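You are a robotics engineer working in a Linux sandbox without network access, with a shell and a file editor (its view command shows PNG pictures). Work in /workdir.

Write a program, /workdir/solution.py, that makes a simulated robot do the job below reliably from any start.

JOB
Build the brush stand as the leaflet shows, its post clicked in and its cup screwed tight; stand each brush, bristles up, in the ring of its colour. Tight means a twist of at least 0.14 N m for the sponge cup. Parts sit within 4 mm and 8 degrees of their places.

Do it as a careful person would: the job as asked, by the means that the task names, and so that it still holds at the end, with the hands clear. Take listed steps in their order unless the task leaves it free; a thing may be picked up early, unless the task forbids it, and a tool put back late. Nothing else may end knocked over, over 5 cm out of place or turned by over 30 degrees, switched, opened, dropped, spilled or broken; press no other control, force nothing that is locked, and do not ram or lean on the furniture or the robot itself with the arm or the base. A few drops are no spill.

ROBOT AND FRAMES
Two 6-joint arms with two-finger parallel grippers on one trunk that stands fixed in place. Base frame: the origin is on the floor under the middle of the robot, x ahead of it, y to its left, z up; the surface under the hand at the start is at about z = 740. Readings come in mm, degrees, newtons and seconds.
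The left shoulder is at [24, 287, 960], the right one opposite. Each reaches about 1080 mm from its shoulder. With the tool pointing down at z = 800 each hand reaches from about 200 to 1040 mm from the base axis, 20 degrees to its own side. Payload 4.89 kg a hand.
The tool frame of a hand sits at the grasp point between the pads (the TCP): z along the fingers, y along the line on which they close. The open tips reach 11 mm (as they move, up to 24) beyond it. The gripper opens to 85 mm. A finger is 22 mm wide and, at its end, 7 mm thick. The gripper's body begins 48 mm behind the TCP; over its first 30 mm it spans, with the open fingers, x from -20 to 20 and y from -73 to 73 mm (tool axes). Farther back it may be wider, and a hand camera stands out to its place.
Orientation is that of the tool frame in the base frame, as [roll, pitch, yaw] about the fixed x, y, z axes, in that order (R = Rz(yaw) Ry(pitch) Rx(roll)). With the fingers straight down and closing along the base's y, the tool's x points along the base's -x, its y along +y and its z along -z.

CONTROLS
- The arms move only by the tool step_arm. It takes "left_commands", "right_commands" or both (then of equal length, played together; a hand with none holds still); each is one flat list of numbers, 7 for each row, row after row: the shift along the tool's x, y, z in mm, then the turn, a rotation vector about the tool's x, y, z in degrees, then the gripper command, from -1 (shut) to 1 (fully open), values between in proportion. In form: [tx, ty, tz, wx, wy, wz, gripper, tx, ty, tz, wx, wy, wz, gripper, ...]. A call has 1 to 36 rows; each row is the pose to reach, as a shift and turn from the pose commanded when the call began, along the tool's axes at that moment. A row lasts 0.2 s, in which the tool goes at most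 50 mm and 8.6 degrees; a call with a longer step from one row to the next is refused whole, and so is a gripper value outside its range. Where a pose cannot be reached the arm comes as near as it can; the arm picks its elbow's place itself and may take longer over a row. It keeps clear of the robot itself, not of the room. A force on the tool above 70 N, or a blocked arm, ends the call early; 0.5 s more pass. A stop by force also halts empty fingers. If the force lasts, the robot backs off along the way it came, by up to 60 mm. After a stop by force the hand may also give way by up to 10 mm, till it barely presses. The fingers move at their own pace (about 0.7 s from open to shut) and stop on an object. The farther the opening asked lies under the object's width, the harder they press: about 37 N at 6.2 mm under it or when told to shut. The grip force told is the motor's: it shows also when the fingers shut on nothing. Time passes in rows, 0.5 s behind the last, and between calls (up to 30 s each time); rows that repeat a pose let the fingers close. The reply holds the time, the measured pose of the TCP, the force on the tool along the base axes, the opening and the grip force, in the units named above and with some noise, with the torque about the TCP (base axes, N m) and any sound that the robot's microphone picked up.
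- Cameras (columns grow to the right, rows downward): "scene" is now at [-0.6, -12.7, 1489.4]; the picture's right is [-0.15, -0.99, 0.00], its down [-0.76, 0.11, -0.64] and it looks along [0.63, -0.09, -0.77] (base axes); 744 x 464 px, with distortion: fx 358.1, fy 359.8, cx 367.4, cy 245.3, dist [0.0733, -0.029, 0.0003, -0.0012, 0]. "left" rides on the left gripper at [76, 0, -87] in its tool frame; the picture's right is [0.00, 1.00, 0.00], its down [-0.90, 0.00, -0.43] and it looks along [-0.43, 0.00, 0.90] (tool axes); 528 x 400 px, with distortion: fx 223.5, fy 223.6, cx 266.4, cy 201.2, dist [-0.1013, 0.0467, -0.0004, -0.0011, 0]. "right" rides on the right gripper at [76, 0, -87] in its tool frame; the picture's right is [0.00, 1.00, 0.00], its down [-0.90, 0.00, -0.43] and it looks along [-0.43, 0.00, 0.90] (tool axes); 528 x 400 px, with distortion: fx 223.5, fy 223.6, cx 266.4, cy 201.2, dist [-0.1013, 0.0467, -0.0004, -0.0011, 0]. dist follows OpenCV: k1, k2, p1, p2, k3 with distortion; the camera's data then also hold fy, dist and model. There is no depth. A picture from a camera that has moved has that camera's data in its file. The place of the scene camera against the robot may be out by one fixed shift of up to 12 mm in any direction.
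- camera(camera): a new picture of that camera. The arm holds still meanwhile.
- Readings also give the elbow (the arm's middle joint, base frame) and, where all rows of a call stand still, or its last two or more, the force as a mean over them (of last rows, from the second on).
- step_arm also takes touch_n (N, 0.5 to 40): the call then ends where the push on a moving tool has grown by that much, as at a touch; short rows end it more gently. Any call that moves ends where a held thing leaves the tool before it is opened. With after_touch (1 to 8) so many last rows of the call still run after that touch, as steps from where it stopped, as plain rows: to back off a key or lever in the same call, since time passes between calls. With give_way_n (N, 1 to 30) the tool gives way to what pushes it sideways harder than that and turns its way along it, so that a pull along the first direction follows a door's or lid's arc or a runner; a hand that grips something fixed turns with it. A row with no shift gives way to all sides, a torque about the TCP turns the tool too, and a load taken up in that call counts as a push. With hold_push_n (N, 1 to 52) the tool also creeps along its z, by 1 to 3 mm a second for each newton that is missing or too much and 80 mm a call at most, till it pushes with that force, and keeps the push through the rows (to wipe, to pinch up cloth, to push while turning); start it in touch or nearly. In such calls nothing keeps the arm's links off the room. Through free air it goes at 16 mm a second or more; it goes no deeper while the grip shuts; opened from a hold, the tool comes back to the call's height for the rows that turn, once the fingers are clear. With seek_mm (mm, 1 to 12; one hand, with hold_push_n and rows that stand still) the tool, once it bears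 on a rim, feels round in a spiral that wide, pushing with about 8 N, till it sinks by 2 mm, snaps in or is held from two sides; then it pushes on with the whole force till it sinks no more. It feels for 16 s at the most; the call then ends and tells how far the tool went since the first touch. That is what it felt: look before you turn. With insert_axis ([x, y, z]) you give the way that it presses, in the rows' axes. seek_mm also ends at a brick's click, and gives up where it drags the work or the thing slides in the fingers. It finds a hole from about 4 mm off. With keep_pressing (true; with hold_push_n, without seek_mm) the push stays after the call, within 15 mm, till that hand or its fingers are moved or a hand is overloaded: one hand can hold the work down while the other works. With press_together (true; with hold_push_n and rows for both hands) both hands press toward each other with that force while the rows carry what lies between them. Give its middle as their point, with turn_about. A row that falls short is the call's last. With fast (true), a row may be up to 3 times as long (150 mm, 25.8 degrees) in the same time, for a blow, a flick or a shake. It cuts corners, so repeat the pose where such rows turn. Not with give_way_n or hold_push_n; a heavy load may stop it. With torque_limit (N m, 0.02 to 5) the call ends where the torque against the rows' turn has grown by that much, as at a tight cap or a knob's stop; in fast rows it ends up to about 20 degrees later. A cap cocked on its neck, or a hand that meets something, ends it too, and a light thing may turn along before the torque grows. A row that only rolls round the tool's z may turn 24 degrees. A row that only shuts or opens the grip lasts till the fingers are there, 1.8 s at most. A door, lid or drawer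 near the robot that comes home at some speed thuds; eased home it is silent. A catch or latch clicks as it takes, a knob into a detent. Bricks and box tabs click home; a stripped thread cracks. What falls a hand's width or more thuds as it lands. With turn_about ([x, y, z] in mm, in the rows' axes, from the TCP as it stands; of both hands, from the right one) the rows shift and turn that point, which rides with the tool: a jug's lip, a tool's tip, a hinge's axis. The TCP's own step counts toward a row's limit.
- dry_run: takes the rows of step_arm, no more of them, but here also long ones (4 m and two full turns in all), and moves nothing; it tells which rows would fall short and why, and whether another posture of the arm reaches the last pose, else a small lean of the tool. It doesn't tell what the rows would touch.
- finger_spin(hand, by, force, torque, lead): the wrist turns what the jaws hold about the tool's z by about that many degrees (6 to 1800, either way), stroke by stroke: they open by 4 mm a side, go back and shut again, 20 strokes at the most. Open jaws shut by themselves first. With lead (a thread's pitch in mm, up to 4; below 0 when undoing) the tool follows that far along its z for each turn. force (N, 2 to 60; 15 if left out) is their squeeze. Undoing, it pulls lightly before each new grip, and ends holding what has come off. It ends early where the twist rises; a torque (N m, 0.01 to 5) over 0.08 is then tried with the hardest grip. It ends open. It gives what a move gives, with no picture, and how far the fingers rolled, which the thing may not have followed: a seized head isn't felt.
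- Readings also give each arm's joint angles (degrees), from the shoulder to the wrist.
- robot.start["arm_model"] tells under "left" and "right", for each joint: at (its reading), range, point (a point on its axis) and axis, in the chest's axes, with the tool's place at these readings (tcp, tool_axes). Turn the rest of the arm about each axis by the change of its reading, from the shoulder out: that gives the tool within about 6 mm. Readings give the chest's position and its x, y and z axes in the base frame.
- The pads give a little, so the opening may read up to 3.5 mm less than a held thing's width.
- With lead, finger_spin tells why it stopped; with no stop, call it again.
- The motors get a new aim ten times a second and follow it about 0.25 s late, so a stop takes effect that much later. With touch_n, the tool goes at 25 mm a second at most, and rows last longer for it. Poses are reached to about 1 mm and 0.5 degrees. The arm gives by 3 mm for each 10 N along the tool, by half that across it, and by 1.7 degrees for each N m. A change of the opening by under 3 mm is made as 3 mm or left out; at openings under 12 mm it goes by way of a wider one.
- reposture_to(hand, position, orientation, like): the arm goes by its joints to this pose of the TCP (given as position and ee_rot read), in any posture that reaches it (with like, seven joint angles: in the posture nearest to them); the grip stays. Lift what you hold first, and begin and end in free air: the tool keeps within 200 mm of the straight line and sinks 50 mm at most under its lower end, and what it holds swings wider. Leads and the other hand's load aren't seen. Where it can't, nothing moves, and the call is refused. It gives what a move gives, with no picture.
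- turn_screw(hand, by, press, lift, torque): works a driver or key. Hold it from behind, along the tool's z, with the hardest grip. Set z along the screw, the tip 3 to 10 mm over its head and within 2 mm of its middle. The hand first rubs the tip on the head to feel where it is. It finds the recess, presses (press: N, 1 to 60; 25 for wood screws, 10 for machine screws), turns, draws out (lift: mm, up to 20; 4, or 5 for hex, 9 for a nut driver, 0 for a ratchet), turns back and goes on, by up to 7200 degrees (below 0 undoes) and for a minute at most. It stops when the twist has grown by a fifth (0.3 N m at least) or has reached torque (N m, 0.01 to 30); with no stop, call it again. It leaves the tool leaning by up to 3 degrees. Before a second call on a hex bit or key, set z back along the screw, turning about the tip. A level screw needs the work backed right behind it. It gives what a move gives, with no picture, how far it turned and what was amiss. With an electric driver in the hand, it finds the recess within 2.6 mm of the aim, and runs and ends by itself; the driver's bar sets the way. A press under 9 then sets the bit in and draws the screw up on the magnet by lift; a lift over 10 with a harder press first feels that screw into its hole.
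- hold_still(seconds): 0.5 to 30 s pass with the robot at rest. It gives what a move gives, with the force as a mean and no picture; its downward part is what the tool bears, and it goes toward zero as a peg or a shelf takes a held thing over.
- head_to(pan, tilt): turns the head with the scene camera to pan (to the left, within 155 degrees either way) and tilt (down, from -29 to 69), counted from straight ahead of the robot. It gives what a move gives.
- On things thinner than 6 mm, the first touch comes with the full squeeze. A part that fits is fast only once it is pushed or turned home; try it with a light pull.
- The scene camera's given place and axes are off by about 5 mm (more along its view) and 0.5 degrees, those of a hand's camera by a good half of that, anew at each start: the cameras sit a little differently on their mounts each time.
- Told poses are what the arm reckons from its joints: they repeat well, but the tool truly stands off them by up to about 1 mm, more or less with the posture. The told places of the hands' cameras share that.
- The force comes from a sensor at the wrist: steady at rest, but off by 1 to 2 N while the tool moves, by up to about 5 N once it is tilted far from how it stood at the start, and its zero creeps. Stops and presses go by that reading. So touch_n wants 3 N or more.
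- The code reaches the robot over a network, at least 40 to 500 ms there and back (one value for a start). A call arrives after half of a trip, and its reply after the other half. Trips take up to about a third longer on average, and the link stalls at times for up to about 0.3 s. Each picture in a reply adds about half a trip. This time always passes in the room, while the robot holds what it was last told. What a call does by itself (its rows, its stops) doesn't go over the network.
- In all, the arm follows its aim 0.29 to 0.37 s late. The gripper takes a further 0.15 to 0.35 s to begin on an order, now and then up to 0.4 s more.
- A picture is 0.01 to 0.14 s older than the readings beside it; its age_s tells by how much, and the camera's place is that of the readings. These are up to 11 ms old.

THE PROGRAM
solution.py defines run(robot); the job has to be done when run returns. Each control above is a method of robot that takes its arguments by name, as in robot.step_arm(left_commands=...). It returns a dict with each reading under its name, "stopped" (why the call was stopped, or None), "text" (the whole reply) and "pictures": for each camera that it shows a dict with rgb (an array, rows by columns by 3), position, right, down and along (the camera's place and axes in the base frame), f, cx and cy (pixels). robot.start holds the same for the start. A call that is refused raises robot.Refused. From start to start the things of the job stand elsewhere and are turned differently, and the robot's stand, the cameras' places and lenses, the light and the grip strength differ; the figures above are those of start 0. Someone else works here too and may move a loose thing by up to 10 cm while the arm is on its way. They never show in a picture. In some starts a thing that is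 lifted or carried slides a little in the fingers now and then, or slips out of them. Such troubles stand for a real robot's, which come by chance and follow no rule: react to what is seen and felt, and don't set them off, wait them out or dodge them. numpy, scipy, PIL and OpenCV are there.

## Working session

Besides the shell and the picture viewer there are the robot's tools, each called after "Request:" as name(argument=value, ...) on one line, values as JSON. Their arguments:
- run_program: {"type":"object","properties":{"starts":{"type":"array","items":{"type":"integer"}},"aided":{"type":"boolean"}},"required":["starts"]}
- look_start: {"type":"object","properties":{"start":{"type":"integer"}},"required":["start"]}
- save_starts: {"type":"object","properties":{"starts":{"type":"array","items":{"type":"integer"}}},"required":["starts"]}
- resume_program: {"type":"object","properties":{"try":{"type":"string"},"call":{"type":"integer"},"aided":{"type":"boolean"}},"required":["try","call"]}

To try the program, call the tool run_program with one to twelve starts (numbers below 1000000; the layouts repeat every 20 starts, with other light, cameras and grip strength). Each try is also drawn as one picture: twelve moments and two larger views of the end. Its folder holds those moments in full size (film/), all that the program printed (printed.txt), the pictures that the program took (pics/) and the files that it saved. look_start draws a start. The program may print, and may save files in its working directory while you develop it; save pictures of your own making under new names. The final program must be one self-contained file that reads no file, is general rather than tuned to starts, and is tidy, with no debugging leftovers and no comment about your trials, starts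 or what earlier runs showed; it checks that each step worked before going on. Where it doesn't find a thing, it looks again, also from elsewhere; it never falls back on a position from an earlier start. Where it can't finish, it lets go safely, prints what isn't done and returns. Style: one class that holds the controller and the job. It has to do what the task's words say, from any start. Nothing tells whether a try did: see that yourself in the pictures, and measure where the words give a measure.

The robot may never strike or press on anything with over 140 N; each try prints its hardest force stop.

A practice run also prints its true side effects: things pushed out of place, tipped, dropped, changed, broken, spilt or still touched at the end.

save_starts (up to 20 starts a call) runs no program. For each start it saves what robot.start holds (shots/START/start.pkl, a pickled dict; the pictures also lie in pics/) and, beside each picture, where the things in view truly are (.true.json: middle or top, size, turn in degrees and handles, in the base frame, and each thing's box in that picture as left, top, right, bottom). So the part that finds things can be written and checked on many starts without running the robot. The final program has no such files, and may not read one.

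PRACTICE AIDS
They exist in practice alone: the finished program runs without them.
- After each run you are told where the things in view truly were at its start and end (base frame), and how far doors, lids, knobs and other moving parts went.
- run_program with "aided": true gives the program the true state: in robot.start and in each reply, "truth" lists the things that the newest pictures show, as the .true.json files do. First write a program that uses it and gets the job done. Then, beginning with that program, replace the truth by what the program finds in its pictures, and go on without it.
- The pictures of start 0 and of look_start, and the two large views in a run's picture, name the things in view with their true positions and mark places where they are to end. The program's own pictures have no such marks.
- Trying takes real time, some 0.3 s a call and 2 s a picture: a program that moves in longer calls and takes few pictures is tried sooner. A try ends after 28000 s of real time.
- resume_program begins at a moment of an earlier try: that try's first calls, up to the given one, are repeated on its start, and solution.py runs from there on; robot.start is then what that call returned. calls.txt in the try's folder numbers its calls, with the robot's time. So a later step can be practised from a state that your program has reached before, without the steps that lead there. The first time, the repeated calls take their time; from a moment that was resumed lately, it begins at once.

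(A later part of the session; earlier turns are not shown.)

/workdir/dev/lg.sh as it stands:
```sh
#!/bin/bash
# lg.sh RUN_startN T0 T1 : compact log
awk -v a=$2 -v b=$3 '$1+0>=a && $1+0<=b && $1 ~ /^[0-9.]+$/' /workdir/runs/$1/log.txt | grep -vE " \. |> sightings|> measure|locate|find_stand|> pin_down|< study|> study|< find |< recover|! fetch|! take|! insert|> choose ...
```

Request:
run_program(starts=[180,181,182,183,185,186,187,188,189,191,192,194], aided=true)

```text
start 180: the program ran to its end; ended at 1501 s after 1682 calls; force stops 0; side effects: none; picture: runs/026_start180/film.png
truly, at the start (base frame, mm): black sleeve middle [475.0, 265.0, 774.0], turned -143.0 degrees; guide disc middle [630.0, 183.0, 766.0], turned -90.0 degrees; gold sleeve middle [521.0, 113.0, 776.0], turned -90.0 degrees; blending egg middle [463.0, 113.0, 783.0], turned -90.0 degrees; pink powder brush middle [649.0, -292.0, 832.0], turned -86.0 degrees; teal crease brush middle [496.0, -242.0, 820.0], turned -86.0 degrees; red blush brush middle [570.0, -237.0, 828.0], turned -86.0 degrees; yellow shadow brush middle [504.0, -362.0, 818.0], turned -86.0 degrees; purple buffing brush middle [579.0, -357.0, 826.0], turned -86.0 degrees; green brow brush middle [575.0, -297.0, 816.0], turned -86.0 degrees; blue contour brush middle [654.0, -352.0, 828.0], turned -86.0 degrees; orange smudge brush middle [500.0, -302.0, 816.0], turned -86.0 degrees; white highlight brush middle [645.0, -232.0, 830.0], turned -86.0 degrees; gold post middle [525.0, 261.0, 805.0], turned -90.0 degrees; sponge cup middle [495.0, 178.0, 769.0], turned -90.0 degrees; parts board middle [578.0, 183.0, 748.0], turned -90.0 degrees
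truly, at the end (base frame, mm): black sleeve middle [572.0, -50.0, 780.0], turned 88.0 degrees; guide disc middle [598.0, 44.0, 787.0], turned -91.0 degrees; gold sleeve middle [521.0, 113.0, 776.0], turned -90.0 degrees; blending egg middle [463.0, 113.0, 783.0], turned -90.0 degrees; pink powder brush middle [649.0, -292.0, 832.0], turned -86.0 degrees; teal crease brush middle [496.0, -242.0, 820.0], turned -86.0 degrees; red blush brush middle [570.0, -237.0, 828.0], turned -86.0 degrees; yellow shadow brush middle [504.0, -362.0, 818.0], turned -86.0 degrees; purple buffing brush middle [579.0, -357.0, 826.0], turned -86.0 degrees; green brow brush middle [575.0, -297.0, 816.0], turned -86.0 degrees; blue contour brush middle [654.0, -352.0, 828.0], turned -86.0 degrees; orange smudge brush middle [500.0, -302.0, 816.0], turned -86.0 degrees; white highlight brush middle [645.0, -232.0, 830.0], turned -86.0 degrees; gold post middle [572.0, -50.0, 807.0], turned -90.0 degrees; sponge cup middle [495.0, 177.0, 769.0], turned -90.0 degrees; brush block middle [574.0, -297.0, 758.0], turned -86.0 degrees
Trouble: the black sleeve left the fingers.
Trouble: the disc left the fingers.
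Trouble: the disc left the fingers.
Trouble: the disc was not found.
Trouble: the disc was not found.
Trouble: the disc was not found.
Trouble: the disc was not found.
Trouble: the disc was not found.
Trouble: the disc was not found.
Trouble: the disc was not found.
Trouble: the disc was not found.
Stopped: the disc could not be put in its place.
END time 2
real 1052 cpu 173

start 181: the program ran to its end; ended at 1404 s after 1413 calls; force stops 1, the hardest at 70 N; side effects: none; picture: runs/026_start181/film.png
truly, at the start (base frame, mm): black sleeve middle [446.0, 270.0, 774.0], turned 137.0 degrees; guide disc middle [634.0, 233.0, 766.0], turned -91.0 degrees; gold sleeve middle [495.0, 239.0, 776.0], turned 170.0 degrees; blending egg middle [466.0, 167.0, 783.0], turned -91.0 degrees; pink powder brush middle [619.0, -222.0, 832.0], turned -85.0 degrees; teal crease brush middle [465.0, -175.0, 820.0], turned -85.0 degrees; red blush brush middle [540.0, -169.0, 828.0], turned -85.0 degrees; yellow shadow brush middle [475.0, -295.0, 818.0], turned -85.0 degrees; purple buffing brush middle [550.0, -288.0, 826.0], turned -85.0 degrees; green brow brush middle [545.0, -229.0, 816.0], turned -85.0 degrees; blue contour brush middle [624.0, -282.0, 828.0], turned -85.0 degrees; orange smudge brush middle [470.0, -235.0, 816.0], turned -85.0 degrees; white highlight brush middle [614.0, -163.0, 830.0], turned -85.0 degrees; gold post middle [531.0, 313.0, 805.0], turned -91.0 degrees; sponge cup middle [440.0, 365.0, 758.0], turned 44.0 degrees; brush block middle [544.0, -229.0, 758.0], turned -85.0 degrees
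truly, at the end (base frame, mm): guide disc middle [576.0, 0.0, 808.0], turned -90.0 degrees; gold sleeve middle [572.0, -1.0, 838.0], turned 129.0 degrees; blending egg middle [466.0, 167.0, 783.0], turned -91.0 degrees; pink powder brush middle [619.0, -222.0, 832.0], turned -85.0 degrees; teal crease brush middle [465.0, -175.0, 820.0], turned -85.0 degrees; red blush brush middle [540.0, -169.0, 828.0], turned -85.0 degrees; yellow shadow brush middle [475.0, -295.0, 818.0], turned -85.0 degrees; purple buffing brush middle [550.0, -288.0, 826.0], turned -85.0 degrees; green brow brush middle [545.0, -229.0, 816.0], turned -85.0 degrees; blue contour brush middle [624.0, -282.0, 828.0], turned -85.0 degrees; orange smudge brush middle [470.0, -235.0, 816.0], turned -85.0 degrees; white highlight brush middle [614.0, -163.0, 830.0], turned -85.0 degrees; gold post middle [572.0, 0.0, 807.0], turned -90.0 degrees; sponge cup middle [572.0, 57.0, 817.0], turned -76.0 degrees; brush block middle [544.0, -229.0, 758.0], turned -85.0 degrees; parts board middle [582.0, 234.0, 748.0], turned -91.0 degrees
Trouble: the disc is not where it was.
Trouble: the disc does not go in.
Trouble: the cup left the fingers.
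Trouble: the left hand was held up.
Trouble: the left hand was held up.
Trouble: the left hand was held up.
Trouble: the right hand was held up.
Trouble: the cup was not found.
Trouble: the cup was not found.
Trouble: the cup was not found.
Trouble: the cup was not found.
Trouble: the cup was not found.
Stopped: the cup could not be put in its place.
Not in place: cup, egg, purple, green, yellow, red, teal, pink, white, orange, blue.
real 903 cpu 80

start 182: the program ran to its end; ended at 952 s after 814 calls; force stops 0; side effects: none; picture: runs/026_start182/film.png
truly, at the start (base frame, mm): black sleeve middle [416.0, 342.0, 774.0], turned -166.0 degrees; guide disc middle [586.0, 260.0, 766.0], turned -88.0 degrees; gold sleeve middle [397.0, 244.0, 776.0], turned 68.0 degrees; blending egg middle [420.0, 185.0, 783.0], turned -88.0 degrees; pink powder brush middle [590.0, -223.0, 832.0], turned -87.0 degrees; teal crease brush middle [437.0, -171.0, 820.0], turned -87.0 degrees; red blush brush middle [512.0, -167.0, 828.0], turned -87.0 degrees; yellow shadow brush middle [444.0, -291.0, 818.0], turned -87.0 degrees; purple buffing brush middle [519.0, -287.0, 826.0], turned -87.0 degrees; green brow brush middle [515.0, -227.0, 816.0], turned -87.0 degrees; blue contour brush middle [594.0, -282.0, 828.0], turned -87.0 degrees; orange smudge brush middle [440.0, -231.0, 816.0], turned -87.0 degrees; white highlight brush middle [587.0, -163.0, 830.0], turned -87.0 degrees; gold post middle [479.0, 335.0, 805.0], turned -88.0 degrees; sponge cup middle [451.0, 251.0, 769.0], turned -88.0 degrees; brush block middle [515.0, -227.0, 758.0], turned -87.0 degrees
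truly, at the end (base frame, mm): guide disc middle [525.0, 0.0, 808.0], turned -90.0 degrees; gold sleeve middle [521.0, 0.0, 838.0], turned 68.0 degrees; blending egg middle [527.0, 63.0, 821.0], turned 49.0 degrees; pink powder brush middle [590.0, -223.0, 832.0], turned -87.0 degrees; teal crease brush middle [437.0, -171.0, 820.0], turned -87.0 degrees; red blush brush middle [512.0, -167.0, 828.0], turned -87.0 degrees; yellow shadow brush middle [444.0, -291.0, 818.0], turned -87.0 degrees; purple buffing brush middle [519.0, -287.0, 826.0], turned -87.0 degrees; green brow brush middle [515.0, -227.0, 816.0], turned -87.0 degrees; blue contour brush middle [594.0, -282.0, 828.0], turned -87.0 degrees; orange smudge brush middle [440.0, -231.0, 816.0], turned -87.0 degrees; white highlight brush middle [587.0, -163.0, 830.0], turned -87.0 degrees; sponge cup middle [522.0, 0.0, 872.0], turned -129.0 degrees; brush block middle [515.0, -227.0, 758.0], turned -87.0 degrees; marble foot middle [526.0, 0.0, 751.0], turned -90.0 degrees
Trouble: the black sleeve left the fingers.
Trouble: the egg left the fingers.
Trouble: the egg was not found.
Trouble: the egg was not found.
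Trouble: the left hand was held up.
Trouble: the left hand was held up.
Trouble: the left hand was held up.
Trouble: the disc was not found.
Trouble: the disc was not found.
Trouble: the disc was not found.
Trouble: the disc was not found.
Stopped: the egg could not be put in its place.
Not in place: egg, purple, green, yellow, red, teal, pink, white, orange, blue.
real 653 cpu 77

start 183: the program ran to its end; ended at 1374 s after 1226 calls; force stops 0; side effects: none; picture: runs/026_start183/film.png
truly, at the start (base frame, mm): black sleeve middle [582.0, 180.0, 774.0], turned -113.0 degrees; guide disc middle [739.0, 257.0, 766.0], turned -99.0 degrees; gold sleeve middle [809.0, 112.0, 776.0], turned 133.0 degrees; blending egg middle [561.0, 120.0, 783.0], turned -90.0 degrees; pink powder brush middle [732.0, -304.0, 832.0], turned -89.0 degrees; teal crease brush middle [581.0, -246.0, 820.0], turned -89.0 degrees; red blush brush middle [656.0, -245.0, 828.0], turned -89.0 degrees; yellow shadow brush middle [583.0, -366.0, 818.0], turned -89.0 degrees; purple buffing brush middle [658.0, -365.0, 826.0], turned -89.0 degrees; green brow brush middle [657.0, -305.0, 816.0], turned -89.0 degrees; blue contour brush middle [733.0, -364.0, 828.0], turned -89.0 degrees; orange smudge brush middle [582.0, -306.0, 816.0], turned -89.0 degrees; white highlight brush middle [731.0, -244.0, 830.0], turned -89.0 degrees; gold post middle [623.0, 268.0, 805.0], turned -90.0 degrees; sponge cup middle [686.0, 119.0, 769.0], turned 69.0 degrees; brush block middle [657.0, -306.0, 758.0], turned -89.0 degrees
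truly, at the end (base frame, mm): black sleeve middle [582.0, 180.0, 774.0], turned -113.0 degrees; guide disc middle [739.0, 256.0, 766.0], turned -99.0 degrees; gold sleeve middle [809.0, 112.0, 776.0], turned 133.0 degrees; blending egg middle [561.0, 120.0, 783.0], turned -90.0 degrees; pink powder brush middle [732.0, -304.0, 832.0], turned -89.0 degrees; teal crease brush middle [581.0, -246.0, 820.0], turned -89.0 degrees; red blush brush middle [656.0, -245.0, 828.0], turned -89.0 degrees; yellow shadow brush middle [583.0, -366.0, 818.0], turned -89.0 degrees; purple buffing brush middle [658.0, -365.0, 826.0], turned -89.0 degrees; green brow brush middle [657.0, -305.0, 816.0], turned -89.0 degrees; blue contour brush middle [733.0, -364.0, 828.0], turned -89.0 degrees; orange smudge brush middle [582.0, -306.0, 816.0], turned -89.0 degrees; white highlight brush middle [731.0, -244.0, 830.0], turned -89.0 degrees; gold post middle [628.0, 156.0, 763.0], turned 1.0 degrees; sponge cup middle [686.0, 119.0, 769.0], turned 69.0 degrees; brush block middle [657.0, -306.0, 758.0], turned -89.0 degrees
Trouble: the post left the fingers.
Trouble: the post was not found.
Trouble: the post is not where it was.
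Trouble: the post is not where it was.
Trouble: the post is not where it was.
Trouble: the post is not gripped as meant.
Trouble: the post is not gripped as meant.
Trouble: the post is not gripped as meant.
Trouble: the post is not gripped as meant.
Trouble: the post is not gripped as meant.
Stopped: the post could not be put in its place.
Not in place: post, black sleeve, disc, gold sleeve, cup, egg, purple, green, yellow, red, teal, pink, white, orange, blue.
real 919 cpu 151

start 185: the program ran to its end; ended at 1501 s after 1493 calls; force stops 0; side effects: none; picture: runs/026_start185/film.png
truly, at the start (base frame, mm): black sleeve middle [437.0, 69.0, 774.0], turned 94.0 degrees; guide disc middle [593.0, 247.0, 766.0], turned -14.0 degrees; gold sleeve middle [397.0, 218.0, 776.0], turned -23.0 degrees; blending egg middle [495.0, 58.0, 783.0], turned -53.0 degrees; pink powder brush middle [590.0, -348.0, 832.0], turned -95.0 degrees; teal crease brush middle [445.0, -276.0, 820.0], turned -95.0 degrees; red blush brush middle [520.0, -282.0, 828.0], turned -95.0 degrees; yellow shadow brush middle [435.0, -396.0, 818.0], turned -95.0 degrees; purple buffing brush middle [510.0, -402.0, 826.0], turned -95.0 degrees; green brow brush middle [515.0, -342.0, 816.0], turned -95.0 degrees; blue contour brush middle [585.0, -408.0, 828.0], turned -95.0 degrees; orange smudge brush middle [440.0, -336.0, 816.0], turned -95.0 degrees; white highlight brush middle [595.0, -289.0, 830.0], turned -95.0 degrees; gold post middle [455.0, 206.0, 805.0], turned -81.0 degrees; sponge cup middle [439.0, 119.0, 769.0], turned -81.0 degrees; brush block middle [515.0, -343.0, 758.0], turned -95.0 degrees
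truly, at the end (base frame, mm): black sleeve middle [523.0, -100.0, 780.0], turned 127.0 degrees; guide disc middle [551.0, 25.0, 793.0], turned -64.0 degrees; gold sleeve middle [397.0, 218.0, 776.0], turned -23.0 degrees; blending egg middle [495.0, 55.0, 783.0], turned -48.0 degrees; pink powder brush middle [590.0, -348.0, 832.0], turned -95.0 degrees; teal crease brush middle [445.0, -276.0, 820.0], turned -95.0 degrees; red blush brush middle [520.0, -282.0, 828.0], turned -95.0 degrees; green brow brush middle [515.0, -342.0, 816.0], turned -95.0 degrees; white highlight brush middle [595.0, -289.0, 830.0], turned -95.0 degrees; gold post middle [522.0, -100.0, 807.0], turned -90.0 degrees; sponge cup middle [439.0, 119.0, 769.0], turned -81.0 degrees; parts board middle [520.0, 138.0, 748.0], turned -81.0 degrees; marble foot middle [526.0, -100.0, 751.0], turned -90.0 degrees
Trouble: the disc left the fingers.
Trouble: the disc was not found.
Trouble: the disc was not found.
Trouble: the disc was not found.
Trouble: the disc was not found.
Trouble: the disc was not found.
Trouble: the disc was not found.
Trouble: the disc was not found.
Trouble: the disc was not found.
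END time 2
real 994 cpu 147

start 186: the program ran to its end; ended at 634 s after 413 calls; force stops 0; side effects: none; picture: runs/026_start186/film.png
truly, at the start (base frame, mm): black sleeve middle [456.0, 168.0, 774.0], turned 132.0 degrees; guide disc middle [623.0, 108.0, 766.0], turned -84.0 degrees; gold sleeve middle [438.0, 88.0, 776.0], turned -113.0 degrees; blending egg middle [465.0, 20.0, 783.0], turned -84.0 degrees; pink powder brush middle [642.0, -376.0, 832.0], turned -88.0 degrees; teal crease brush middle [490.0, -321.0, 820.0], turned -88.0 degrees; red blush brush middle [565.0, -318.0, 828.0], turned -88.0 degrees; yellow shadow brush middle [494.0, -441.0, 818.0], turned -88.0 degrees; purple buffing brush middle [569.0, -438.0, 826.0], turned -88.0 degrees; green brow brush middle [567.0, -378.0, 816.0], turned -88.0 degrees; blue contour brush middle [644.0, -436.0, 828.0], turned -88.0 degrees; orange smudge brush middle [492.0, -381.0, 816.0], turned -88.0 degrees; white highlight brush middle [640.0, -316.0, 830.0], turned -88.0 degrees; gold post middle [510.0, 174.0, 805.0], turned -84.0 degrees; sponge cup middle [489.0, 88.0, 769.0], turned -84.0 degrees; brush block middle [567.0, -379.0, 758.0], turned -88.0 degrees
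truly, at the end (base frame, mm): guide disc middle [576.0, -149.0, 808.0], turned -92.0 degrees; gold sleeve middle [572.0, -149.0, 838.0], turned -145.0 degrees; blending egg middle [573.0, -148.0, 905.0], turned -86.0 degrees; pink powder brush middle [642.0, -376.0, 832.0], turned -88.0 degrees; teal crease brush middle [490.0, -321.0, 820.0], turned -88.0 degrees; red blush brush middle [565.0, -318.0, 828.0], turned -88.0 degrees; yellow shadow brush middle [494.0, -441.0, 818.0], turned -88.0 degrees; purple buffing brush middle [569.0, -438.0, 826.0], turned -88.0 degrees; green brow brush middle [567.0, -378.0, 816.0], turned -88.0 degrees; blue contour brush middle [644.0, -436.0, 828.0], turned -88.0 degrees; orange smudge brush middle [492.0, -381.0, 816.0], turned -88.0 degrees; white highlight brush middle [640.0, -316.0, 830.0], turned -88.0 degrees; sponge cup middle [572.0, -149.0, 872.0], turned 126.0 degrees; marble foot middle [576.0, -149.0, 751.0], turned -93.0 degrees; brush stand leaflet middle [840.0, -133.0, 873.0], turned -90.0 degrees; brush block middle [567.0, -379.0, 758.0], turned -88.0 degrees
Trouble: the post left the fingers.
Trouble: the cup left the fingers.
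END parts done 6
real 454 cpu 39

start 187: the program ran to its end; ended at 1121 s after 1263 calls; force stops 2, the hardest at 96 N; side effects: none; picture: runs/026_start187/film.png
truly, at the start (base frame, mm): black sleeve middle [486.0, 382.0, 774.0], turned -45.0 degrees; guide disc middle [674.0, 319.0, 766.0], turned -81.0 degrees; gold sleeve middle [578.0, 233.0, 776.0], turned -81.0 degrees; blending egg middle [520.0, 224.0, 783.0], turned -81.0 degrees; pink powder brush middle [693.0, -213.0, 832.0], turned -104.0 degrees; teal crease brush middle [561.0, -119.0, 820.0], turned -104.0 degrees; red blush brush middle [634.0, -137.0, 828.0], turned -104.0 degrees; yellow shadow brush middle [533.0, -236.0, 818.0], turned -104.0 degrees; purple buffing brush middle [606.0, -254.0, 826.0], turned -104.0 degrees; green brow brush middle [620.0, -196.0, 816.0], turned -104.0 degrees; blue contour brush middle [679.0, -272.0, 828.0], turned -104.0 degrees; orange smudge brush middle [547.0, -178.0, 816.0], turned -104.0 degrees; white highlight brush middle [707.0, -155.0, 830.0], turned -104.0 degrees; gold post middle [558.0, 380.0, 805.0], turned -81.0 degrees; sponge cup middle [488.0, 315.0, 769.0], turned 125.0 degrees; brush block middle [620.0, -196.0, 758.0], turned -104.0 degrees
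truly, at the end (base frame, mm): guide disc middle [626.0, 50.0, 808.0], turned -90.0 degrees; gold sleeve middle [607.0, 108.0, 824.0], turned -73.0 degrees; blending egg middle [520.0, 224.0, 783.0], turned -81.0 degrees; pink powder brush middle [693.0, -213.0, 832.0], turned -104.0 degrees; teal crease brush middle [561.0, -119.0, 820.0], turned -104.0 degrees; red blush brush middle [634.0, -137.0, 828.0], turned -104.0 degrees; yellow shadow brush middle [533.0, -236.0, 818.0], turned -104.0 degrees; purple buffing brush middle [606.0, -254.0, 826.0], turned -104.0 degrees; green brow brush middle [620.0, -196.0, 816.0], turned -104.0 degrees; blue contour brush middle [679.0, -272.0, 828.0], turned -104.0 degrees; orange smudge brush middle [547.0, -178.0, 816.0], turned -104.0 degrees; white highlight brush middle [707.0, -155.0, 830.0], turned -104.0 degrees; gold post middle [622.0, 50.0, 807.0], turned -90.0 degrees; sponge cup middle [488.0, 315.0, 769.0], turned 125.0 degrees; brush block middle [620.0, -196.0, 758.0], turned -104.0 degrees; parts board middle [623.0, 311.0, 748.0], turned -81.0 degrees
Trouble: the black sleeve left the fingers.
Trouble: the gold sleeve left the fingers.
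Trouble: the left hand was held up.
Trouble: the right hand was held up.
Trouble: the left hand was held up.
Trouble: the left hand was held up.
Trouble: the right hand was held up.
Trouble: the gold sleeve was not found.
Trouble: the gold sleeve was not found.
Trouble: the gold sleeve was not found.
Trouble: the gold sleeve was not found.
Stopped: the gold sleeve could not be put in its place.
Not in place: gold sleeve, cup, egg, purple, green, yellow, red, teal, pink, white, orange, blue.
real 723 cpu 71

start 188: the program ran to its end; ended at 793 s after 578 calls; force stops 0; side effects: none; picture: runs/026_start188/film.png
truly, at the start (base frame, mm): black sleeve middle [505.0, 274.0, 753.0], turned 90.0 degrees; guide disc middle [741.0, 231.0, 766.0], turned 93.0 degrees; gold sleeve middle [546.0, 186.0, 776.0], turned 102.0 degrees; blending egg middle [565.0, 341.0, 783.0], turned 167.0 degrees; pink powder brush middle [745.0, -249.0, 832.0], turned -91.0 degrees; teal crease brush middle [595.0, -187.0, 820.0], turned -91.0 degrees; red blush brush middle [670.0, -188.0, 828.0], turned -91.0 degrees; yellow shadow brush middle [594.0, -307.0, 818.0], turned -91.0 degrees; purple buffing brush middle [669.0, -308.0, 826.0], turned -91.0 degrees; green brow brush middle [670.0, -248.0, 816.0], turned -91.0 degrees; blue contour brush middle [744.0, -309.0, 828.0], turned -91.0 degrees; orange smudge brush middle [595.0, -247.0, 816.0], turned -91.0 degrees; white highlight brush middle [745.0, -189.0, 830.0], turned -91.0 degrees; gold post middle [625.0, 341.0, 805.0], turned -92.0 degrees; sponge cup middle [603.0, 239.0, 769.0], turned -11.0 degrees; parts board middle [674.0, 261.0, 748.0], turned -92.0 degrees
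truly, at the end (base frame, mm): guide disc middle [676.0, 0.0, 808.0], turned -90.0 degrees; gold sleeve middle [673.0, 0.0, 838.0], turned 81.0 degrees; blending egg middle [672.0, -1.0, 905.0], turned 139.0 degrees; pink powder brush middle [745.0, -249.0, 832.0], turned -91.0 degrees; teal crease brush middle [595.0, -187.0, 820.0], turned -91.0 degrees; red blush brush middle [670.0, -188.0, 828.0], turned -91.0 degrees; yellow shadow brush middle [594.0, -307.0, 818.0], turned -91.0 degrees; purple buffing brush middle [669.0, -308.0, 826.0], turned -91.0 degrees; green brow brush middle [670.0, -248.0, 816.0], turned -91.0 degrees; blue contour brush middle [744.0, -309.0, 828.0], turned -91.0 degrees; orange smudge brush middle [595.0, -247.0, 816.0], turned -91.0 degrees; white highlight brush middle [745.0, -189.0, 830.0], turned -91.0 degrees; sponge cup middle [672.0, 0.0, 872.0], turned -39.0 degrees; marble foot middle [676.0, 0.0, 751.0], turned -90.0 degrees; brush block middle [669.0, -248.0, 758.0], turned -91.0 degrees; brush stand leaflet middle [946.0, 0.0, 873.0], turned -90.0 degrees
Trouble: the black sleeve left the fingers.
Trouble: the gold sleeve left the fingers.
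END parts done 6
real 588 cpu 75

start 189: the program ran to its end; ended at 1504 s after 963 calls; force stops 1, the hardest at 70 N; side effects: none; picture: runs/026_start189/film.png
truly, at the start (base frame, mm): black sleeve middle [414.0, 255.0, 774.0], turned 85.0 degrees; guide disc middle [589.0, 195.0, 766.0], turned -88.0 degrees; gold sleeve middle [369.0, 232.0, 754.0], turned 81.0 degrees; blending egg middle [424.0, 120.0, 783.0], turned -88.0 degrees; pink powder brush middle [563.0, -288.0, 832.0], turned -90.0 degrees; teal crease brush middle [414.0, -227.0, 820.0], turned -90.0 degrees; red blush brush middle [489.0, -228.0, 828.0], turned -90.0 degrees; yellow shadow brush middle [413.0, -347.0, 818.0], turned -90.0 degrees; purple buffing brush middle [488.0, -348.0, 826.0], turned -90.0 degrees; green brow brush middle [488.0, -288.0, 816.0], turned -90.0 degrees; blue contour brush middle [563.0, -348.0, 828.0], turned -90.0 degrees; orange smudge brush middle [413.0, -287.0, 816.0], turned -90.0 degrees; white highlight brush middle [564.0, -228.0, 830.0], turned -90.0 degrees; gold post middle [481.0, 270.0, 805.0], turned -88.0 degrees; sponge cup middle [454.0, 186.0, 769.0], turned -88.0 degrees; parts board middle [537.0, 194.0, 748.0], turned -88.0 degrees
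truly, at the end (base frame, mm): guide disc middle [526.0, -50.0, 808.0], turned -90.0 degrees; gold sleeve middle [522.0, -50.0, 838.0], turned -50.0 degrees; blending egg middle [424.0, 120.0, 783.0], turned -88.0 degrees; pink powder brush middle [563.0, -288.0, 832.0], turned -90.0 degrees; teal crease brush middle [414.0, -227.0, 820.0], turned -90.0 degrees; red blush brush middle [489.0, -228.0, 828.0], turned -90.0 degrees; yellow shadow brush middle [413.0, -347.0, 818.0], turned -90.0 degrees; purple buffing brush middle [488.0, -348.0, 826.0], turned -90.0 degrees; green brow brush middle [488.0, -288.0, 816.0], turned -90.0 degrees; blue contour brush middle [563.0, -348.0, 828.0], turned -90.0 degrees; orange smudge brush middle [413.0, -287.0, 816.0], turned -90.0 degrees; white highlight brush middle [564.0, -228.0, 830.0], turned -90.0 degrees; gold post middle [522.0, -50.0, 807.0], turned -90.0 degrees; sponge cup middle [518.0, -19.0, 822.0], turned -139.0 degrees; brush block middle [488.0, -288.0, 758.0], turned -90.0 degrees; parts board middle [537.0, 194.0, 748.0], turned -88.0 degrees
Trouble: the post left the fingers.
Trouble: the black sleeve is not where it was.
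Trouble: there is no free way to take the gold sleeve.
Trouble: there is no free way to take the gold sleeve.
Trouble: there is no free way to take the gold sleeve.
Trouble: the cup left the fingers.
Trouble: the cup was not found.
Trouble: the left hand was held up.
Trouble: the right hand was held up.
END time 4
real 971 cpu 218

start 191: the program ran to its end; ended at 717 s after 587 calls; force stops 0; side effects: none; picture: runs/026_start191/film.png
truly, at the start (base frame, mm): black sleeve middle [609.0, 214.0, 774.0], turned -95.0 degrees; guide disc middle [728.0, 190.0, 766.0], turned -90.0 degrees; gold sleeve middle [586.0, 116.0, 776.0], turned 122.0 degrees; blending egg middle [553.0, 172.0, 783.0], turned 71.0 degrees; pink powder brush middle [717.0, -303.0, 832.0], turned -89.0 degrees; teal crease brush middle [566.0, -245.0, 820.0], turned -89.0 degrees; red blush brush middle [641.0, -244.0, 828.0], turned -89.0 degrees; yellow shadow brush middle [568.0, -365.0, 818.0], turned -89.0 degrees; purple buffing brush middle [643.0, -364.0, 826.0], turned -89.0 degrees; green brow brush middle [642.0, -304.0, 816.0], turned -89.0 degrees; blue contour brush middle [718.0, -363.0, 828.0], turned -89.0 degrees; orange smudge brush middle [567.0, -305.0, 816.0], turned -89.0 degrees; white highlight brush middle [716.0, -243.0, 830.0], turned -89.0 degrees; gold post middle [623.0, 268.0, 805.0], turned -90.0 degrees; sponge cup middle [551.0, 291.0, 769.0], turned 58.0 degrees; brush block middle [642.0, -304.0, 758.0], turned -89.0 degrees
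truly, at the end (base frame, mm): black sleeve middle [672.0, -51.0, 780.0], turned -130.0 degrees; guide disc middle [698.0, 47.0, 771.0], turned -93.0 degrees; gold sleeve middle [586.0, 116.0, 776.0], turned 123.0 degrees; blending egg middle [553.0, 172.0, 783.0], turned 71.0 degrees; pink powder brush middle [717.0, -303.0, 832.0], turned -89.0 degrees; teal crease brush middle [566.0, -245.0, 820.0], turned -89.0 degrees; red blush brush middle [641.0, -244.0, 828.0], turned -89.0 degrees; yellow shadow brush middle [568.0, -365.0, 818.0], turned -89.0 degrees; purple buffing brush middle [643.0, -364.0, 826.0], turned -89.0 degrees; green brow brush middle [642.0, -304.0, 816.0], turned -89.0 degrees; blue contour brush middle [718.0, -363.0, 828.0], turned -89.0 degrees; orange smudge brush middle [567.0, -305.0, 816.0], turned -89.0 degrees; white highlight brush middle [716.0, -243.0, 830.0], turned -89.0 degrees; gold post middle [672.0, -50.0, 807.0], turned -90.0 degrees; sponge cup middle [551.0, 291.0, 769.0], turned 58.0 degrees; brush block middle [642.0, -304.0, 758.0], turned -89.0 degrees
Trouble: the disc left the fingers.
Trouble: the disc was not found.
Trouble: the disc was not found.
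Trouble: the disc was not found.
Trouble: the left hand was held up.
Trouble: the left hand was held up.
Trouble: the foot was not found.
Trouble: the foot was not found.
Trouble: the foot was not found.
Trouble: the foot was not found.
Stopped: the disc could not be put in its place.
Not in place: disc, gold sleeve, cup, egg, purple, green, yellow, red, teal, pink, white, orange, blue.
real 458 cpu 57

start 192: the program ran to its end; ended at 666 s after 474 calls; force stops 0; side effects: none; picture: runs/026_start192/film.png
truly, at the start (base frame, mm): black sleeve middle [457.0, 255.0, 774.0], turned -85.0 degrees; guide disc middle [628.0, 184.0, 766.0], turned -90.0 degrees; gold sleeve middle [519.0, 115.0, 776.0], turned -90.0 degrees; blending egg middle [461.0, 115.0, 783.0], turned -90.0 degrees; pink powder brush middle [616.0, -292.0, 832.0], turned -93.0 degrees; teal crease brush middle [470.0, -224.0, 820.0], turned -93.0 degrees; red blush brush middle [545.0, -228.0, 828.0], turned -93.0 degrees; yellow shadow brush middle [463.0, -344.0, 818.0], turned -93.0 degrees; purple buffing brush middle [538.0, -348.0, 826.0], turned -93.0 degrees; green brow brush middle [541.0, -288.0, 816.0], turned -93.0 degrees; blue contour brush middle [613.0, -352.0, 828.0], turned -93.0 degrees; orange smudge brush middle [467.0, -284.0, 816.0], turned -93.0 degrees; white highlight brush middle [620.0, -232.0, 830.0], turned -93.0 degrees; gold post middle [524.0, 263.0, 805.0], turned -90.0 degrees; sponge cup middle [493.0, 180.0, 769.0], turned -90.0 degrees; parts board middle [576.0, 184.0, 748.0], turned -90.0 degrees
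truly, at the end (base frame, mm): guide disc middle [576.0, -50.0, 808.0], turned -90.0 degrees; gold sleeve middle [572.0, -50.0, 838.0], turned 128.0 degrees; blending egg middle [573.0, -51.0, 905.0], turned -109.0 degrees; pink powder brush middle [616.0, -292.0, 832.0], turned -93.0 degrees; teal crease brush middle [470.0, -224.0, 820.0], turned -93.0 degrees; red blush brush middle [545.0, -228.0, 828.0], turned -93.0 degrees; yellow shadow brush middle [463.0, -344.0, 818.0], turned -93.0 degrees; purple buffing brush middle [538.0, -348.0, 826.0], turned -93.0 degrees; green brow brush middle [541.0, -288.0, 816.0], turned -93.0 degrees; blue contour brush middle [613.0, -352.0, 828.0], turned -93.0 degrees; orange smudge brush middle [467.0, -284.0, 816.0], turned -93.0 degrees; white highlight brush middle [620.0, -232.0, 830.0], turned -93.0 degrees; sponge cup middle [572.0, -50.0, 872.0], turned -131.0 degrees; marble foot middle [576.0, -50.0, 751.0], turned -90.0 degrees; parts board middle [576.0, 184.0, 748.0], turned -90.0 degrees; brush block middle [541.0, -288.0, 758.0], turned -93.0 degrees
Trouble: the gold sleeve left the fingers.
Trouble: the gold sleeve is not seen in its place.
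Trouble: the egg left the fingers.
END parts done 6
real 460 cpu 39

start 194: the program ran to its end; ended at 659 s after 438 calls; force stops 0; side effects: none; picture: runs/026_start194/film.png
truly, at the start (base frame, mm): black sleeve middle [374.0, 385.0, 774.0], turned 72.0 degrees; guide disc middle [526.0, 283.0, 766.0], turned -102.0 degrees; gold sleeve middle [405.0, 237.0, 776.0], turned -102.0 degrees; blending egg middle [348.0, 248.0, 783.0], turned -102.0 degrees; pink powder brush middle [554.0, -193.0, 832.0], turned -93.0 degrees; teal crease brush middle [407.0, -125.0, 820.0], turned -93.0 degrees; red blush brush middle [482.0, -129.0, 828.0], turned -93.0 degrees; yellow shadow brush middle [402.0, -245.0, 818.0], turned -93.0 degrees; purple buffing brush middle [476.0, -249.0, 826.0], turned -93.0 degrees; green brow brush middle [479.0, -189.0, 816.0], turned -93.0 degrees; blue contour brush middle [551.0, -252.0, 828.0], turned -93.0 degrees; orange smudge brush middle [404.0, -185.0, 816.0], turned -93.0 degrees; white highlight brush middle [557.0, -133.0, 830.0], turned -93.0 degrees; gold post middle [439.0, 381.0, 805.0], turned -102.0 degrees; sponge cup middle [393.0, 305.0, 769.0], turned -102.0 degrees; brush block middle [479.0, -189.0, 758.0], turned -93.0 degrees
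truly, at the end (base frame, mm): guide disc middle [476.0, 50.0, 808.0], turned -90.0 degrees; gold sleeve middle [472.0, 50.0, 838.0], turned -103.0 degrees; blending egg middle [472.0, 49.0, 905.0], turned -116.0 degrees; pink powder brush middle [554.0, -193.0, 832.0], turned -93.0 degrees; teal crease brush middle [407.0, -125.0, 820.0], turned -93.0 degrees; red blush brush middle [482.0, -129.0, 828.0], turned -93.0 degrees; yellow shadow brush middle [402.0, -245.0, 818.0], turned -93.0 degrees; purple buffing brush middle [476.0, -249.0, 826.0], turned -93.0 degrees; green brow brush middle [479.0, -189.0, 816.0], turned -93.0 degrees; blue contour brush middle [551.0, -252.0, 828.0], turned -93.0 degrees; orange smudge brush middle [404.0, -185.0, 816.0], turned -93.0 degrees; white highlight brush middle [557.0, -133.0, 830.0], turned -93.0 degrees; sponge cup middle [472.0, 50.0, 872.0], turned -127.0 degrees; marble foot middle [476.0, 50.0, 751.0], turned -90.0 degrees; brush stand leaflet middle [746.0, 50.0, 873.0], turned -90.0 degrees; brush block middle [479.0, -189.0, 758.0], turned -93.0 degrees
Trouble: the black sleeve left the fingers.
Trouble: the cup left the fingers.
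END parts done 6
real 458 cpu 37
```

```bash
cd /workdir; for s in 181 182 187 189 191; do echo "== $s"; grep -n -B3 "held up" runs/026_start$s/log.txt | grep -E " \. " | sed -e 's/  */ /g' | cut -c1-230 | head -8; done
```

```text
== 181
856- 672.8 . step l [ 576.8 -416. 995.3] [-61.8 31.4 -4.7] F [20.9 39.4 -2.2] g 85.2 0.1 
862- 674.7 . step l [ 568.2 -389.6 1027.1] [-60.7 28. 0.6] F [ 39.8 23.8 -36.8] g 78.0 0.1 
863- 680.4 . step l [ 448.2 548. 1040.6] [-84.4 25.5 -0.7] F [-0.4 -0.2 -0.7] g 85.2 0.0 
969- 777.2 . step l [ 578.9 -417.6 991.4] [-61.8 31.1 -4. ] F [16.8 35.9 -3.1] g 85.2 0.1 
979- 788.3 . step l [ 472.7 558.2 1020. ] [-85.1 25.1 0.1] F [-1. -0.1 -0.9] g 85.2 0.1 
981- 789.8 . step r [ 537.1 -408.3 1035.6] [86.2 25.9 -1.3] F [ 1.1 -0.8 -0.8] g 85.2 0.1 
== 182
954- 904.6 . step l [ 394.7 -285.5 967.8] [59.8 28.5 0. ] F [ 2.1 0.8 -0.3] g 85.3 0.1 
955- 905.9 . step l [ 394.9 -285.4 968.9] [59.8 28.5 0. ] F [ 1.8 0.9 -0.3] g 85.3 0.0 
958- 906.8 . step l [ 395. -285.5 968.9] [59.8 28.6 -0. ] F [ 1.8 0.9 -0.2] g 85.3 0.1 
959- 908.1 . step l [ 395. -285.5 968.9] [59.8 28.5 -0. ] F [ 1.8 1. -0.4] g 85.3 0.0 
== 187
539- 432.9 . step l [ 597.7 -311.6 994.2] [-27.9 35.1 -2.3] F [-0.1 7.4 -0.9] g 84.5 0.1 stopped in row 10 (right hand): the force on the tool passed its limit at 93 N (the readings are from after th 
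548- 443.1 . step l [ 520.4 610.8 1019.6] [-85.2 24.6 -0. ] F [-0.7 0.4 0.6] g 85.3 0.0 
550- 444.8 . step r [ 586.8 -370.1 1022.5] [87.8 23.7 -0.4] F [-0.3 0.5 -0.9] g 85.3 0.0 
656- 552.2 . step l [ 617.1 -341.3 995.1] [-63. 41.4 -1.8] F [16.4 43.6 3.6] g 82.4 0.1 
765- 666.0 . step l [ 598. -312.5 994.4] [-27.7 35.7 -2.9] F [-1. 7.6 -2.4] g 84.5 0.1 stopped in row 10 (right hand): the force on the tool passed its limit at 96 N (the readings are from after th 
779- 679.7 . step r [ 610.2 -390.8 1019.6] [ 5.2 26.8 -1.7] F [ 0. 1. -1.5] g 85.3 0.1 
== 189
1271-1453.2 . step l [ 517.5 -442.7 998.2] [-57.1 26.4 -2.9] F [ 3.6 -0.1 -0.6] g 84.8 0.0 stopped in row 11 (right hand): the force on the tool passed its limit at 70 N (the readings are from after th 
1280-1465.2 . step l [ 422.2 509.5 1020. ] [-84.9 25. 0.1] F [0.7 0.5 0.1] g 85.3 0.1 
1282-1468.1 . step r [ 487.2 -467. 1023.8] [88.3 23.7 -0.5] F [-0.1 -0.6 1.2] g 85.3 0.1 
== 191
608- 683.2 . step l [ 221.4 -107.3 890. ] [59.9 27.8 0.2] F [-0.2 0.4 -0.3] g 85.2 0.1 
609- 685.3 . step l [ 221.4 -107.2 890.9] [60. 27.8 0.2] F [-0.2 0.5 0. ] g 85.2 0.1 
```

```bash
cd /workdir && grep -h DROP runs/026_start*/log.txt | sed -e 's/  */ /g' | tr '\n' ';'; echo; dev/lg.sh 026_start187 380 720 | head -60
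```

```text
 135.8 DROP black sleeve tip at [493. 205.6 892.5]; 340.2 DROP disc tip at [594.1 47. 892.5]; 571.7 DROP cup tip at [573.1 58.6 892.5]; 134.4 DROP black sleeve tip at [416.9 341.6 892.5]; 518.1 DROP egg tip at [511.2 17.8 911. ]; 81.7 DROP post tip at [626.8 247.6 807. ]; 225.9 DROP disc tip at [556.9 72.3 892.5]; 78.2 DROP post tip at [511.1 174.5 795.2]; 359.9 DROP cup tip at [524.3 -10. 892.5]; 138.8 DROP black sleeve tip at [484.8 382.4 892.5]; 316.6 DROP gold sleeve tip at [606.7 105. 892.5]; 147.5 DROP black sleeve tip at [573.8 196.6 902.1]; 490.3 DROP gold sleeve tip at [545.9 184.8 832. ]; 109.0 DROP post tip at [482.4 270.6 807. ];1140.3 DROP cup tip at [517.9 -31.7 892.5]; 246.3 DROP disc tip at [685.5 10.2 892.5]; 241.8 DROP gold sleeve tip at [540.3 52.5 892.5]; 579.4 DROP egg tip at [461.9 114.8 911. ]; 149.3 DROP black sleeve tip at [374.1 384.3 832.5]; 395.4 DROP cup tip at [411.6 240.8 892.7];
v65 v66 v67  387.1 []
v68 v69 v70 v71  399.9 []
v72 v73 v74 v75  412.8 []
v76 v77  423.4 [(0.76, [642, -409, 760], 0), (0.76, [642, -409, 760], 0), (0.76, [642, -409, 760], 0), (0.76, [642, -410, 760], 0)]
 432.9 ! study ('the left hand was held up')
 432.9 ! find ('the left hand was held up')
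 432.9 ! install ('the left hand was held up')
 432.9 > recover left gold sleeve False
 444.8 ! recover ('the right hand was held up')
 444.8 > recover left gold sleeve True
v78 v79  468.4 > find_parts left
v80 v81 v82 v83  482.5 > search ['gold sleeve', 'cup', 'egg']
 482.5 [(0.55, [487, 313, 770], 89), (0.52, [486, 315, 776], 0)]
 482.5 [(0.9, [487, 315, 770], 0), (0.74, [489, 312, 774], 69)]
 482.5 [(0.88, [518, 224, 783], 0), (0.75, [519, 216, 775], 95), (0.75, [519, 216, 773], 114), (0.73, [520, 217, 777], 77)]
 482.5 < search ['gold sleeve']  
 482.5 < find_parts 
v84  482.5 > unseen left ['gold sleeve']
v85 v86 v87  496.6 score [('gold sleeve', -0.01)]
 496.6 < unseen ['gold sleeve'] 
 496.6 > install left gold sleeve
 496.6 > find left gold sleeve
v88 v89 v90 v91  510.2 []
v92 v93 v94 v95  523.1 []
v96 v97 v98 v99  534.6 []
v100 v101  542.5 [(0.7, [645, -420, 760], 0), (0.7, [645, -421, 760], 0), (0.7, [645, -419, 760], 0), (0.69, [643, -416, 760], 0)]
 552.2 ! study ('the left hand was held up')
 552.2 ! find ('the left hand was held up')
 552.2 ! install ('the left hand was held up')
 552.2 > recover left gold sleeve False
v102 v103  579.2 > find_parts left
v104 v105 v106 v107  595.1 > search ['gold sleeve', 'cup', 'egg']
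 595.1 [(0.55, [488, 312, 770], 89), (0.52, [486, 315, 776], 0)]
 595.1 [(0.9, [487, 315, 770], 0), (0.74, [487, 310, 774], 69)]
 595.1 [(0.88, [518, 224, 783], 0), (0.75, [519, 216, 773], 114), (0.75, [519, 217, 775], 95), (0.73, [519, 218, 777], 77)]
 595.1 < search ['gold sleeve']  
 595.1 < find_parts 
v108  595.1 > unseen left ['gold sleeve']
v109 v110 v111  609.3 score [('gold sleeve', 0.04)]
 609.3 < unseen ['gold sleeve'] 
 609.3 > install left gold sleeve
 609.3 > find left gold sleeve
v112 v113 v114 v115  621.5 []
v116 v117 v118 v119  634.4 []
v120 v121 v122 v123  647.3 []
v124 v125  656.5 [(0.77, [642, -408, 760], 0), (0.72, [645, -422, 760], 0), (0.72, [645, -421, 760], 0), (0.72, [645, -421, 760], 0)]
 666.0 ! study ('the left hand was held up')
 666.0 ! find ('the left hand was held up')
 666.0 ! install ('the left hand was held up')
 666.0 > let_go left
 676.2 < let_go 
 676.2 > install right gold sleeve
 679.7 ! study ('the right hand was held up')
 679.7 ! install ('the right hand was held up')
 679.7 > recover right gold sleeve False
v126 v127  707.0 > find_parts right
v128 v129  714.9 > search ['gold sleeve', 'cup', 'egg']
 714.9 [(0.56, [487, 325, 770], 89), (0.53, [487, 315, 776], 0)]
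 714.9 [(0.9, [488, 316, 770], 0), (0.85, [487, 320, 774], 69)]
 714.9 [(0.89, [519, 224, 783], 0), (0.76, [524, 227, 773], 114), (0.73, [526, 226, 775], 95), (0.72, [525, 225, 777], 77)]
```

```bash
cd /workdir && grep -n "Trouble\|! install" runs/026_start189/log.txt | head; dev/lg.sh 026_start189 480 1000 220 | grep -v "^ *[0-9.]* \[((" | head -70
```

```text
118: 111.1  ! install RuntimeError('the post left the fingers')
282: 286.8  ! install RuntimeError('the black sleeve is not where it was')
544: 497.5  ! install RuntimeError('there is no free way to take the gold sleeve')
665: 637.2  ! install RuntimeError('there is no free way to take the gold sleeve')
784: 770.7  ! install RuntimeError('there is no free way to take the gold sleeve')
1058:1142.7  ! install RuntimeError('the cup left the fingers')
1170:1304.0  ! install RuntimeError('the cup was not found')
1275:1453.2  ! install RuntimeError('the left hand was held up')
v59 v60 v61  497.5 [(0.8, [371, 232, 754], 89), (0.41, [377, 232, 760], 0)]
 497.5 < pin_down True  gold sleeve [369.6 232.7 753.5] yaw -9.7 tilt 89.9 | err [ 0.6 0.7 -0.5] yaw 171.0 tilt 90
 497.5 > take left gold sleeve
 497.5 []
 497.5 > set_aside left gold sleeve
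 497.5 > take left gold sleeve
 497.5 []
 497.5 < set_aside False  gold sleeve [369.6 232.7 753.5] yaw -9.7 tilt 89.9 | err [ 0.6 0.7 -0.5] yaw 171.0 tilt 90
 497.5 > make_room left gold sleeve
 497.5 < make_room False  gold sleeve [369.6 232.7 753.5] yaw -9.7 tilt 89.9 | err [ 0.6 0.7 -0.5] yaw 171.0 tilt 90
 497.5 ! install ('there is no free way to take the gold sleeve')
 497.5 > recover left gold sleeve False
v62 v63  589.5 > find_parts left
v64 v65 v66 v67  612.1 > search ['gold sleeve', 'cup', 'egg']
 612.1 [(0.61, [367, 233, 754], 89), (0.54, [449, 187, 776], 0), (0.53, [459, 187, 770], 89), (0.3, [374, 231, 760], 0)]
 612.1 [(0.89, [453, 187, 770], 0), (0.77, [457, 185, 774], 69), (0.49, [368, 229, 758], 69), (0.42, [369, 233, 754], 0)]
 612.1 [(0.88, [424, 120, 783], 0), (0.77, [423, 114, 773], 114), (0.76, [424, 113, 775], 95), (0.75, [424, 114, 777], 77)]
 612.1 < search []  
 612.1 < find_parts 
 612.1 > install left gold sleeve
v68 v69 v70  637.2 [(0.79, [370, 233, 754], 89), (0.4, [377, 232, 760], 0)]
 637.2 < pin_down True  gold sleeve [369.7 232.6 753.5] yaw -9.9 tilt 89.4 | err [ 0.7 0.6 -0.5] yaw 171.0 tilt 90
 637.2 > take left gold sleeve
 637.2 []
 637.2 > set_aside left gold sleeve
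 637.2 > take left gold sleeve
 637.2 []
 637.2 < set_aside False  gold sleeve [369.7 232.6 753.5] yaw -9.9 tilt 89.4 | err [ 0.7 0.6 -0.5] yaw 171.0 tilt 90
 637.2 > make_room left gold sleeve
 637.2 < make_room False  gold sleeve [369.7 232.6 753.5] yaw -9.9 tilt 89.4 | err [ 0.7 0.6 -0.5] yaw 171.0 tilt 90
 637.2 ! install ('there is no free way to take the gold sleeve')
 637.2 > recover left gold sleeve False
v71 v72  724.8 > find_parts left
v73 v74 v75 v76  745.3 > search ['gold sleeve', 'cup', 'egg']
 745.3 [(0.63, [367, 233, 754], 89), (0.54, [448, 187, 776], 0), (0.53, [459, 187, 770], 89), (0.31, [360, 234, 760], 0)]
 745.3 [(0.89, [454, 187, 770], 0), (0.76, [456, 185, 774], 69), (0.49, [368, 229, 758], 69), (0.44, [369, 232, 754], 0)]
 745.3 [(0.88, [424, 120, 783], 0), (0.77, [425, 114, 773], 114), (0.76, [424, 113, 775], 95), (0.74, [425, 114, 777], 77)]
 745.3 < search []  
 745.3 < find_parts 
 745.3 > install left gold sleeve
v77 v78 v79  770.7 [(0.8, [370, 232, 754], 89), (0.41, [377, 232, 760], 0)]
 770.7 < pin_down True  gold sleeve [369.7 232.7 753.7] yaw -9.7 tilt 90.3 | err [ 0.7 0.7 -0.3] yaw 171.0 tilt 90
 770.7 > take left gold sleeve
 770.7 []
 770.7 > set_aside left gold sleeve
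 770.7 > take left gold sleeve
 770.7 []
 770.7 < set_aside False  gold sleeve [369.7 232.7 753.7] yaw -9.7 tilt 90.3 | err [ 0.7 0.7 -0.3] yaw 171.0 tilt 90
 770.7 > make_room left gold sleeve
 770.7 < make_room False  gold sleeve [369.7 232.7 753.7] yaw -9.7 tilt 90.3 | err [ 0.7 0.7 -0.3] yaw 171.0 tilt 90
 770.7 ! install ('there is no free way to take the gold sleeve')
 770.7 > recover left gold sleeve True
v80 v81  859.2 > find_parts left
v82 v83 v84 v85  878.7 > search ['gold sleeve', 'cup', 'egg']
 878.7 [(0.63, [368, 233, 754], 89), (0.54, [449, 187, 776], 0), (0.53, [458, 186, 770], 89), (0.32, [360, 234, 760], 0)]
 878.7 [(0.89, [454, 187, 770], 0), (0.76, [456, 185, 774], 69), (0.49, [368, 229, 758], 69), (0.44, [369, 232, 754], 0)]
 878.7 [(0.88, [424, 121, 783], 0), (0.77, [424, 114, 773], 114), (0.76, [424, 114, 775], 95), (0.75, [424, 114, 777], 77)]
 878.7 < search []  
 878.7 < find_parts 
v86  878.7 > unseen left ['gold sleeve']
v87 v88 v89  900.5 score [('gold sleeve', 0.17)]
 900.5 < unseen ['gold sleeve'] 
 900.5 > install left gold sleeve
v90 v91 v92  926.8 [(0.8, [370, 233, 754], 89), (0.41, [377, 232, 760], 0)]
 926.8 < pin_down True  gold sleeve [369.8 232.9 753.4] yaw 170.5 tilt 90.3 | err [ 0.8 0.9 -0.6] yaw 171.0 tilt 90
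 926.8 > take left gold sleeve
 926.8 []
 926.8 > set_aside left gold sleeve
 926.8 > take left gold sleeve
v93  988.2 < measure True  gold sleeve [369.6 232.7 753.4] yaw 171.0 tilt 90.3 | err [ 0.6 0.7 -0.6] yaw 171.0 tilt 90
```

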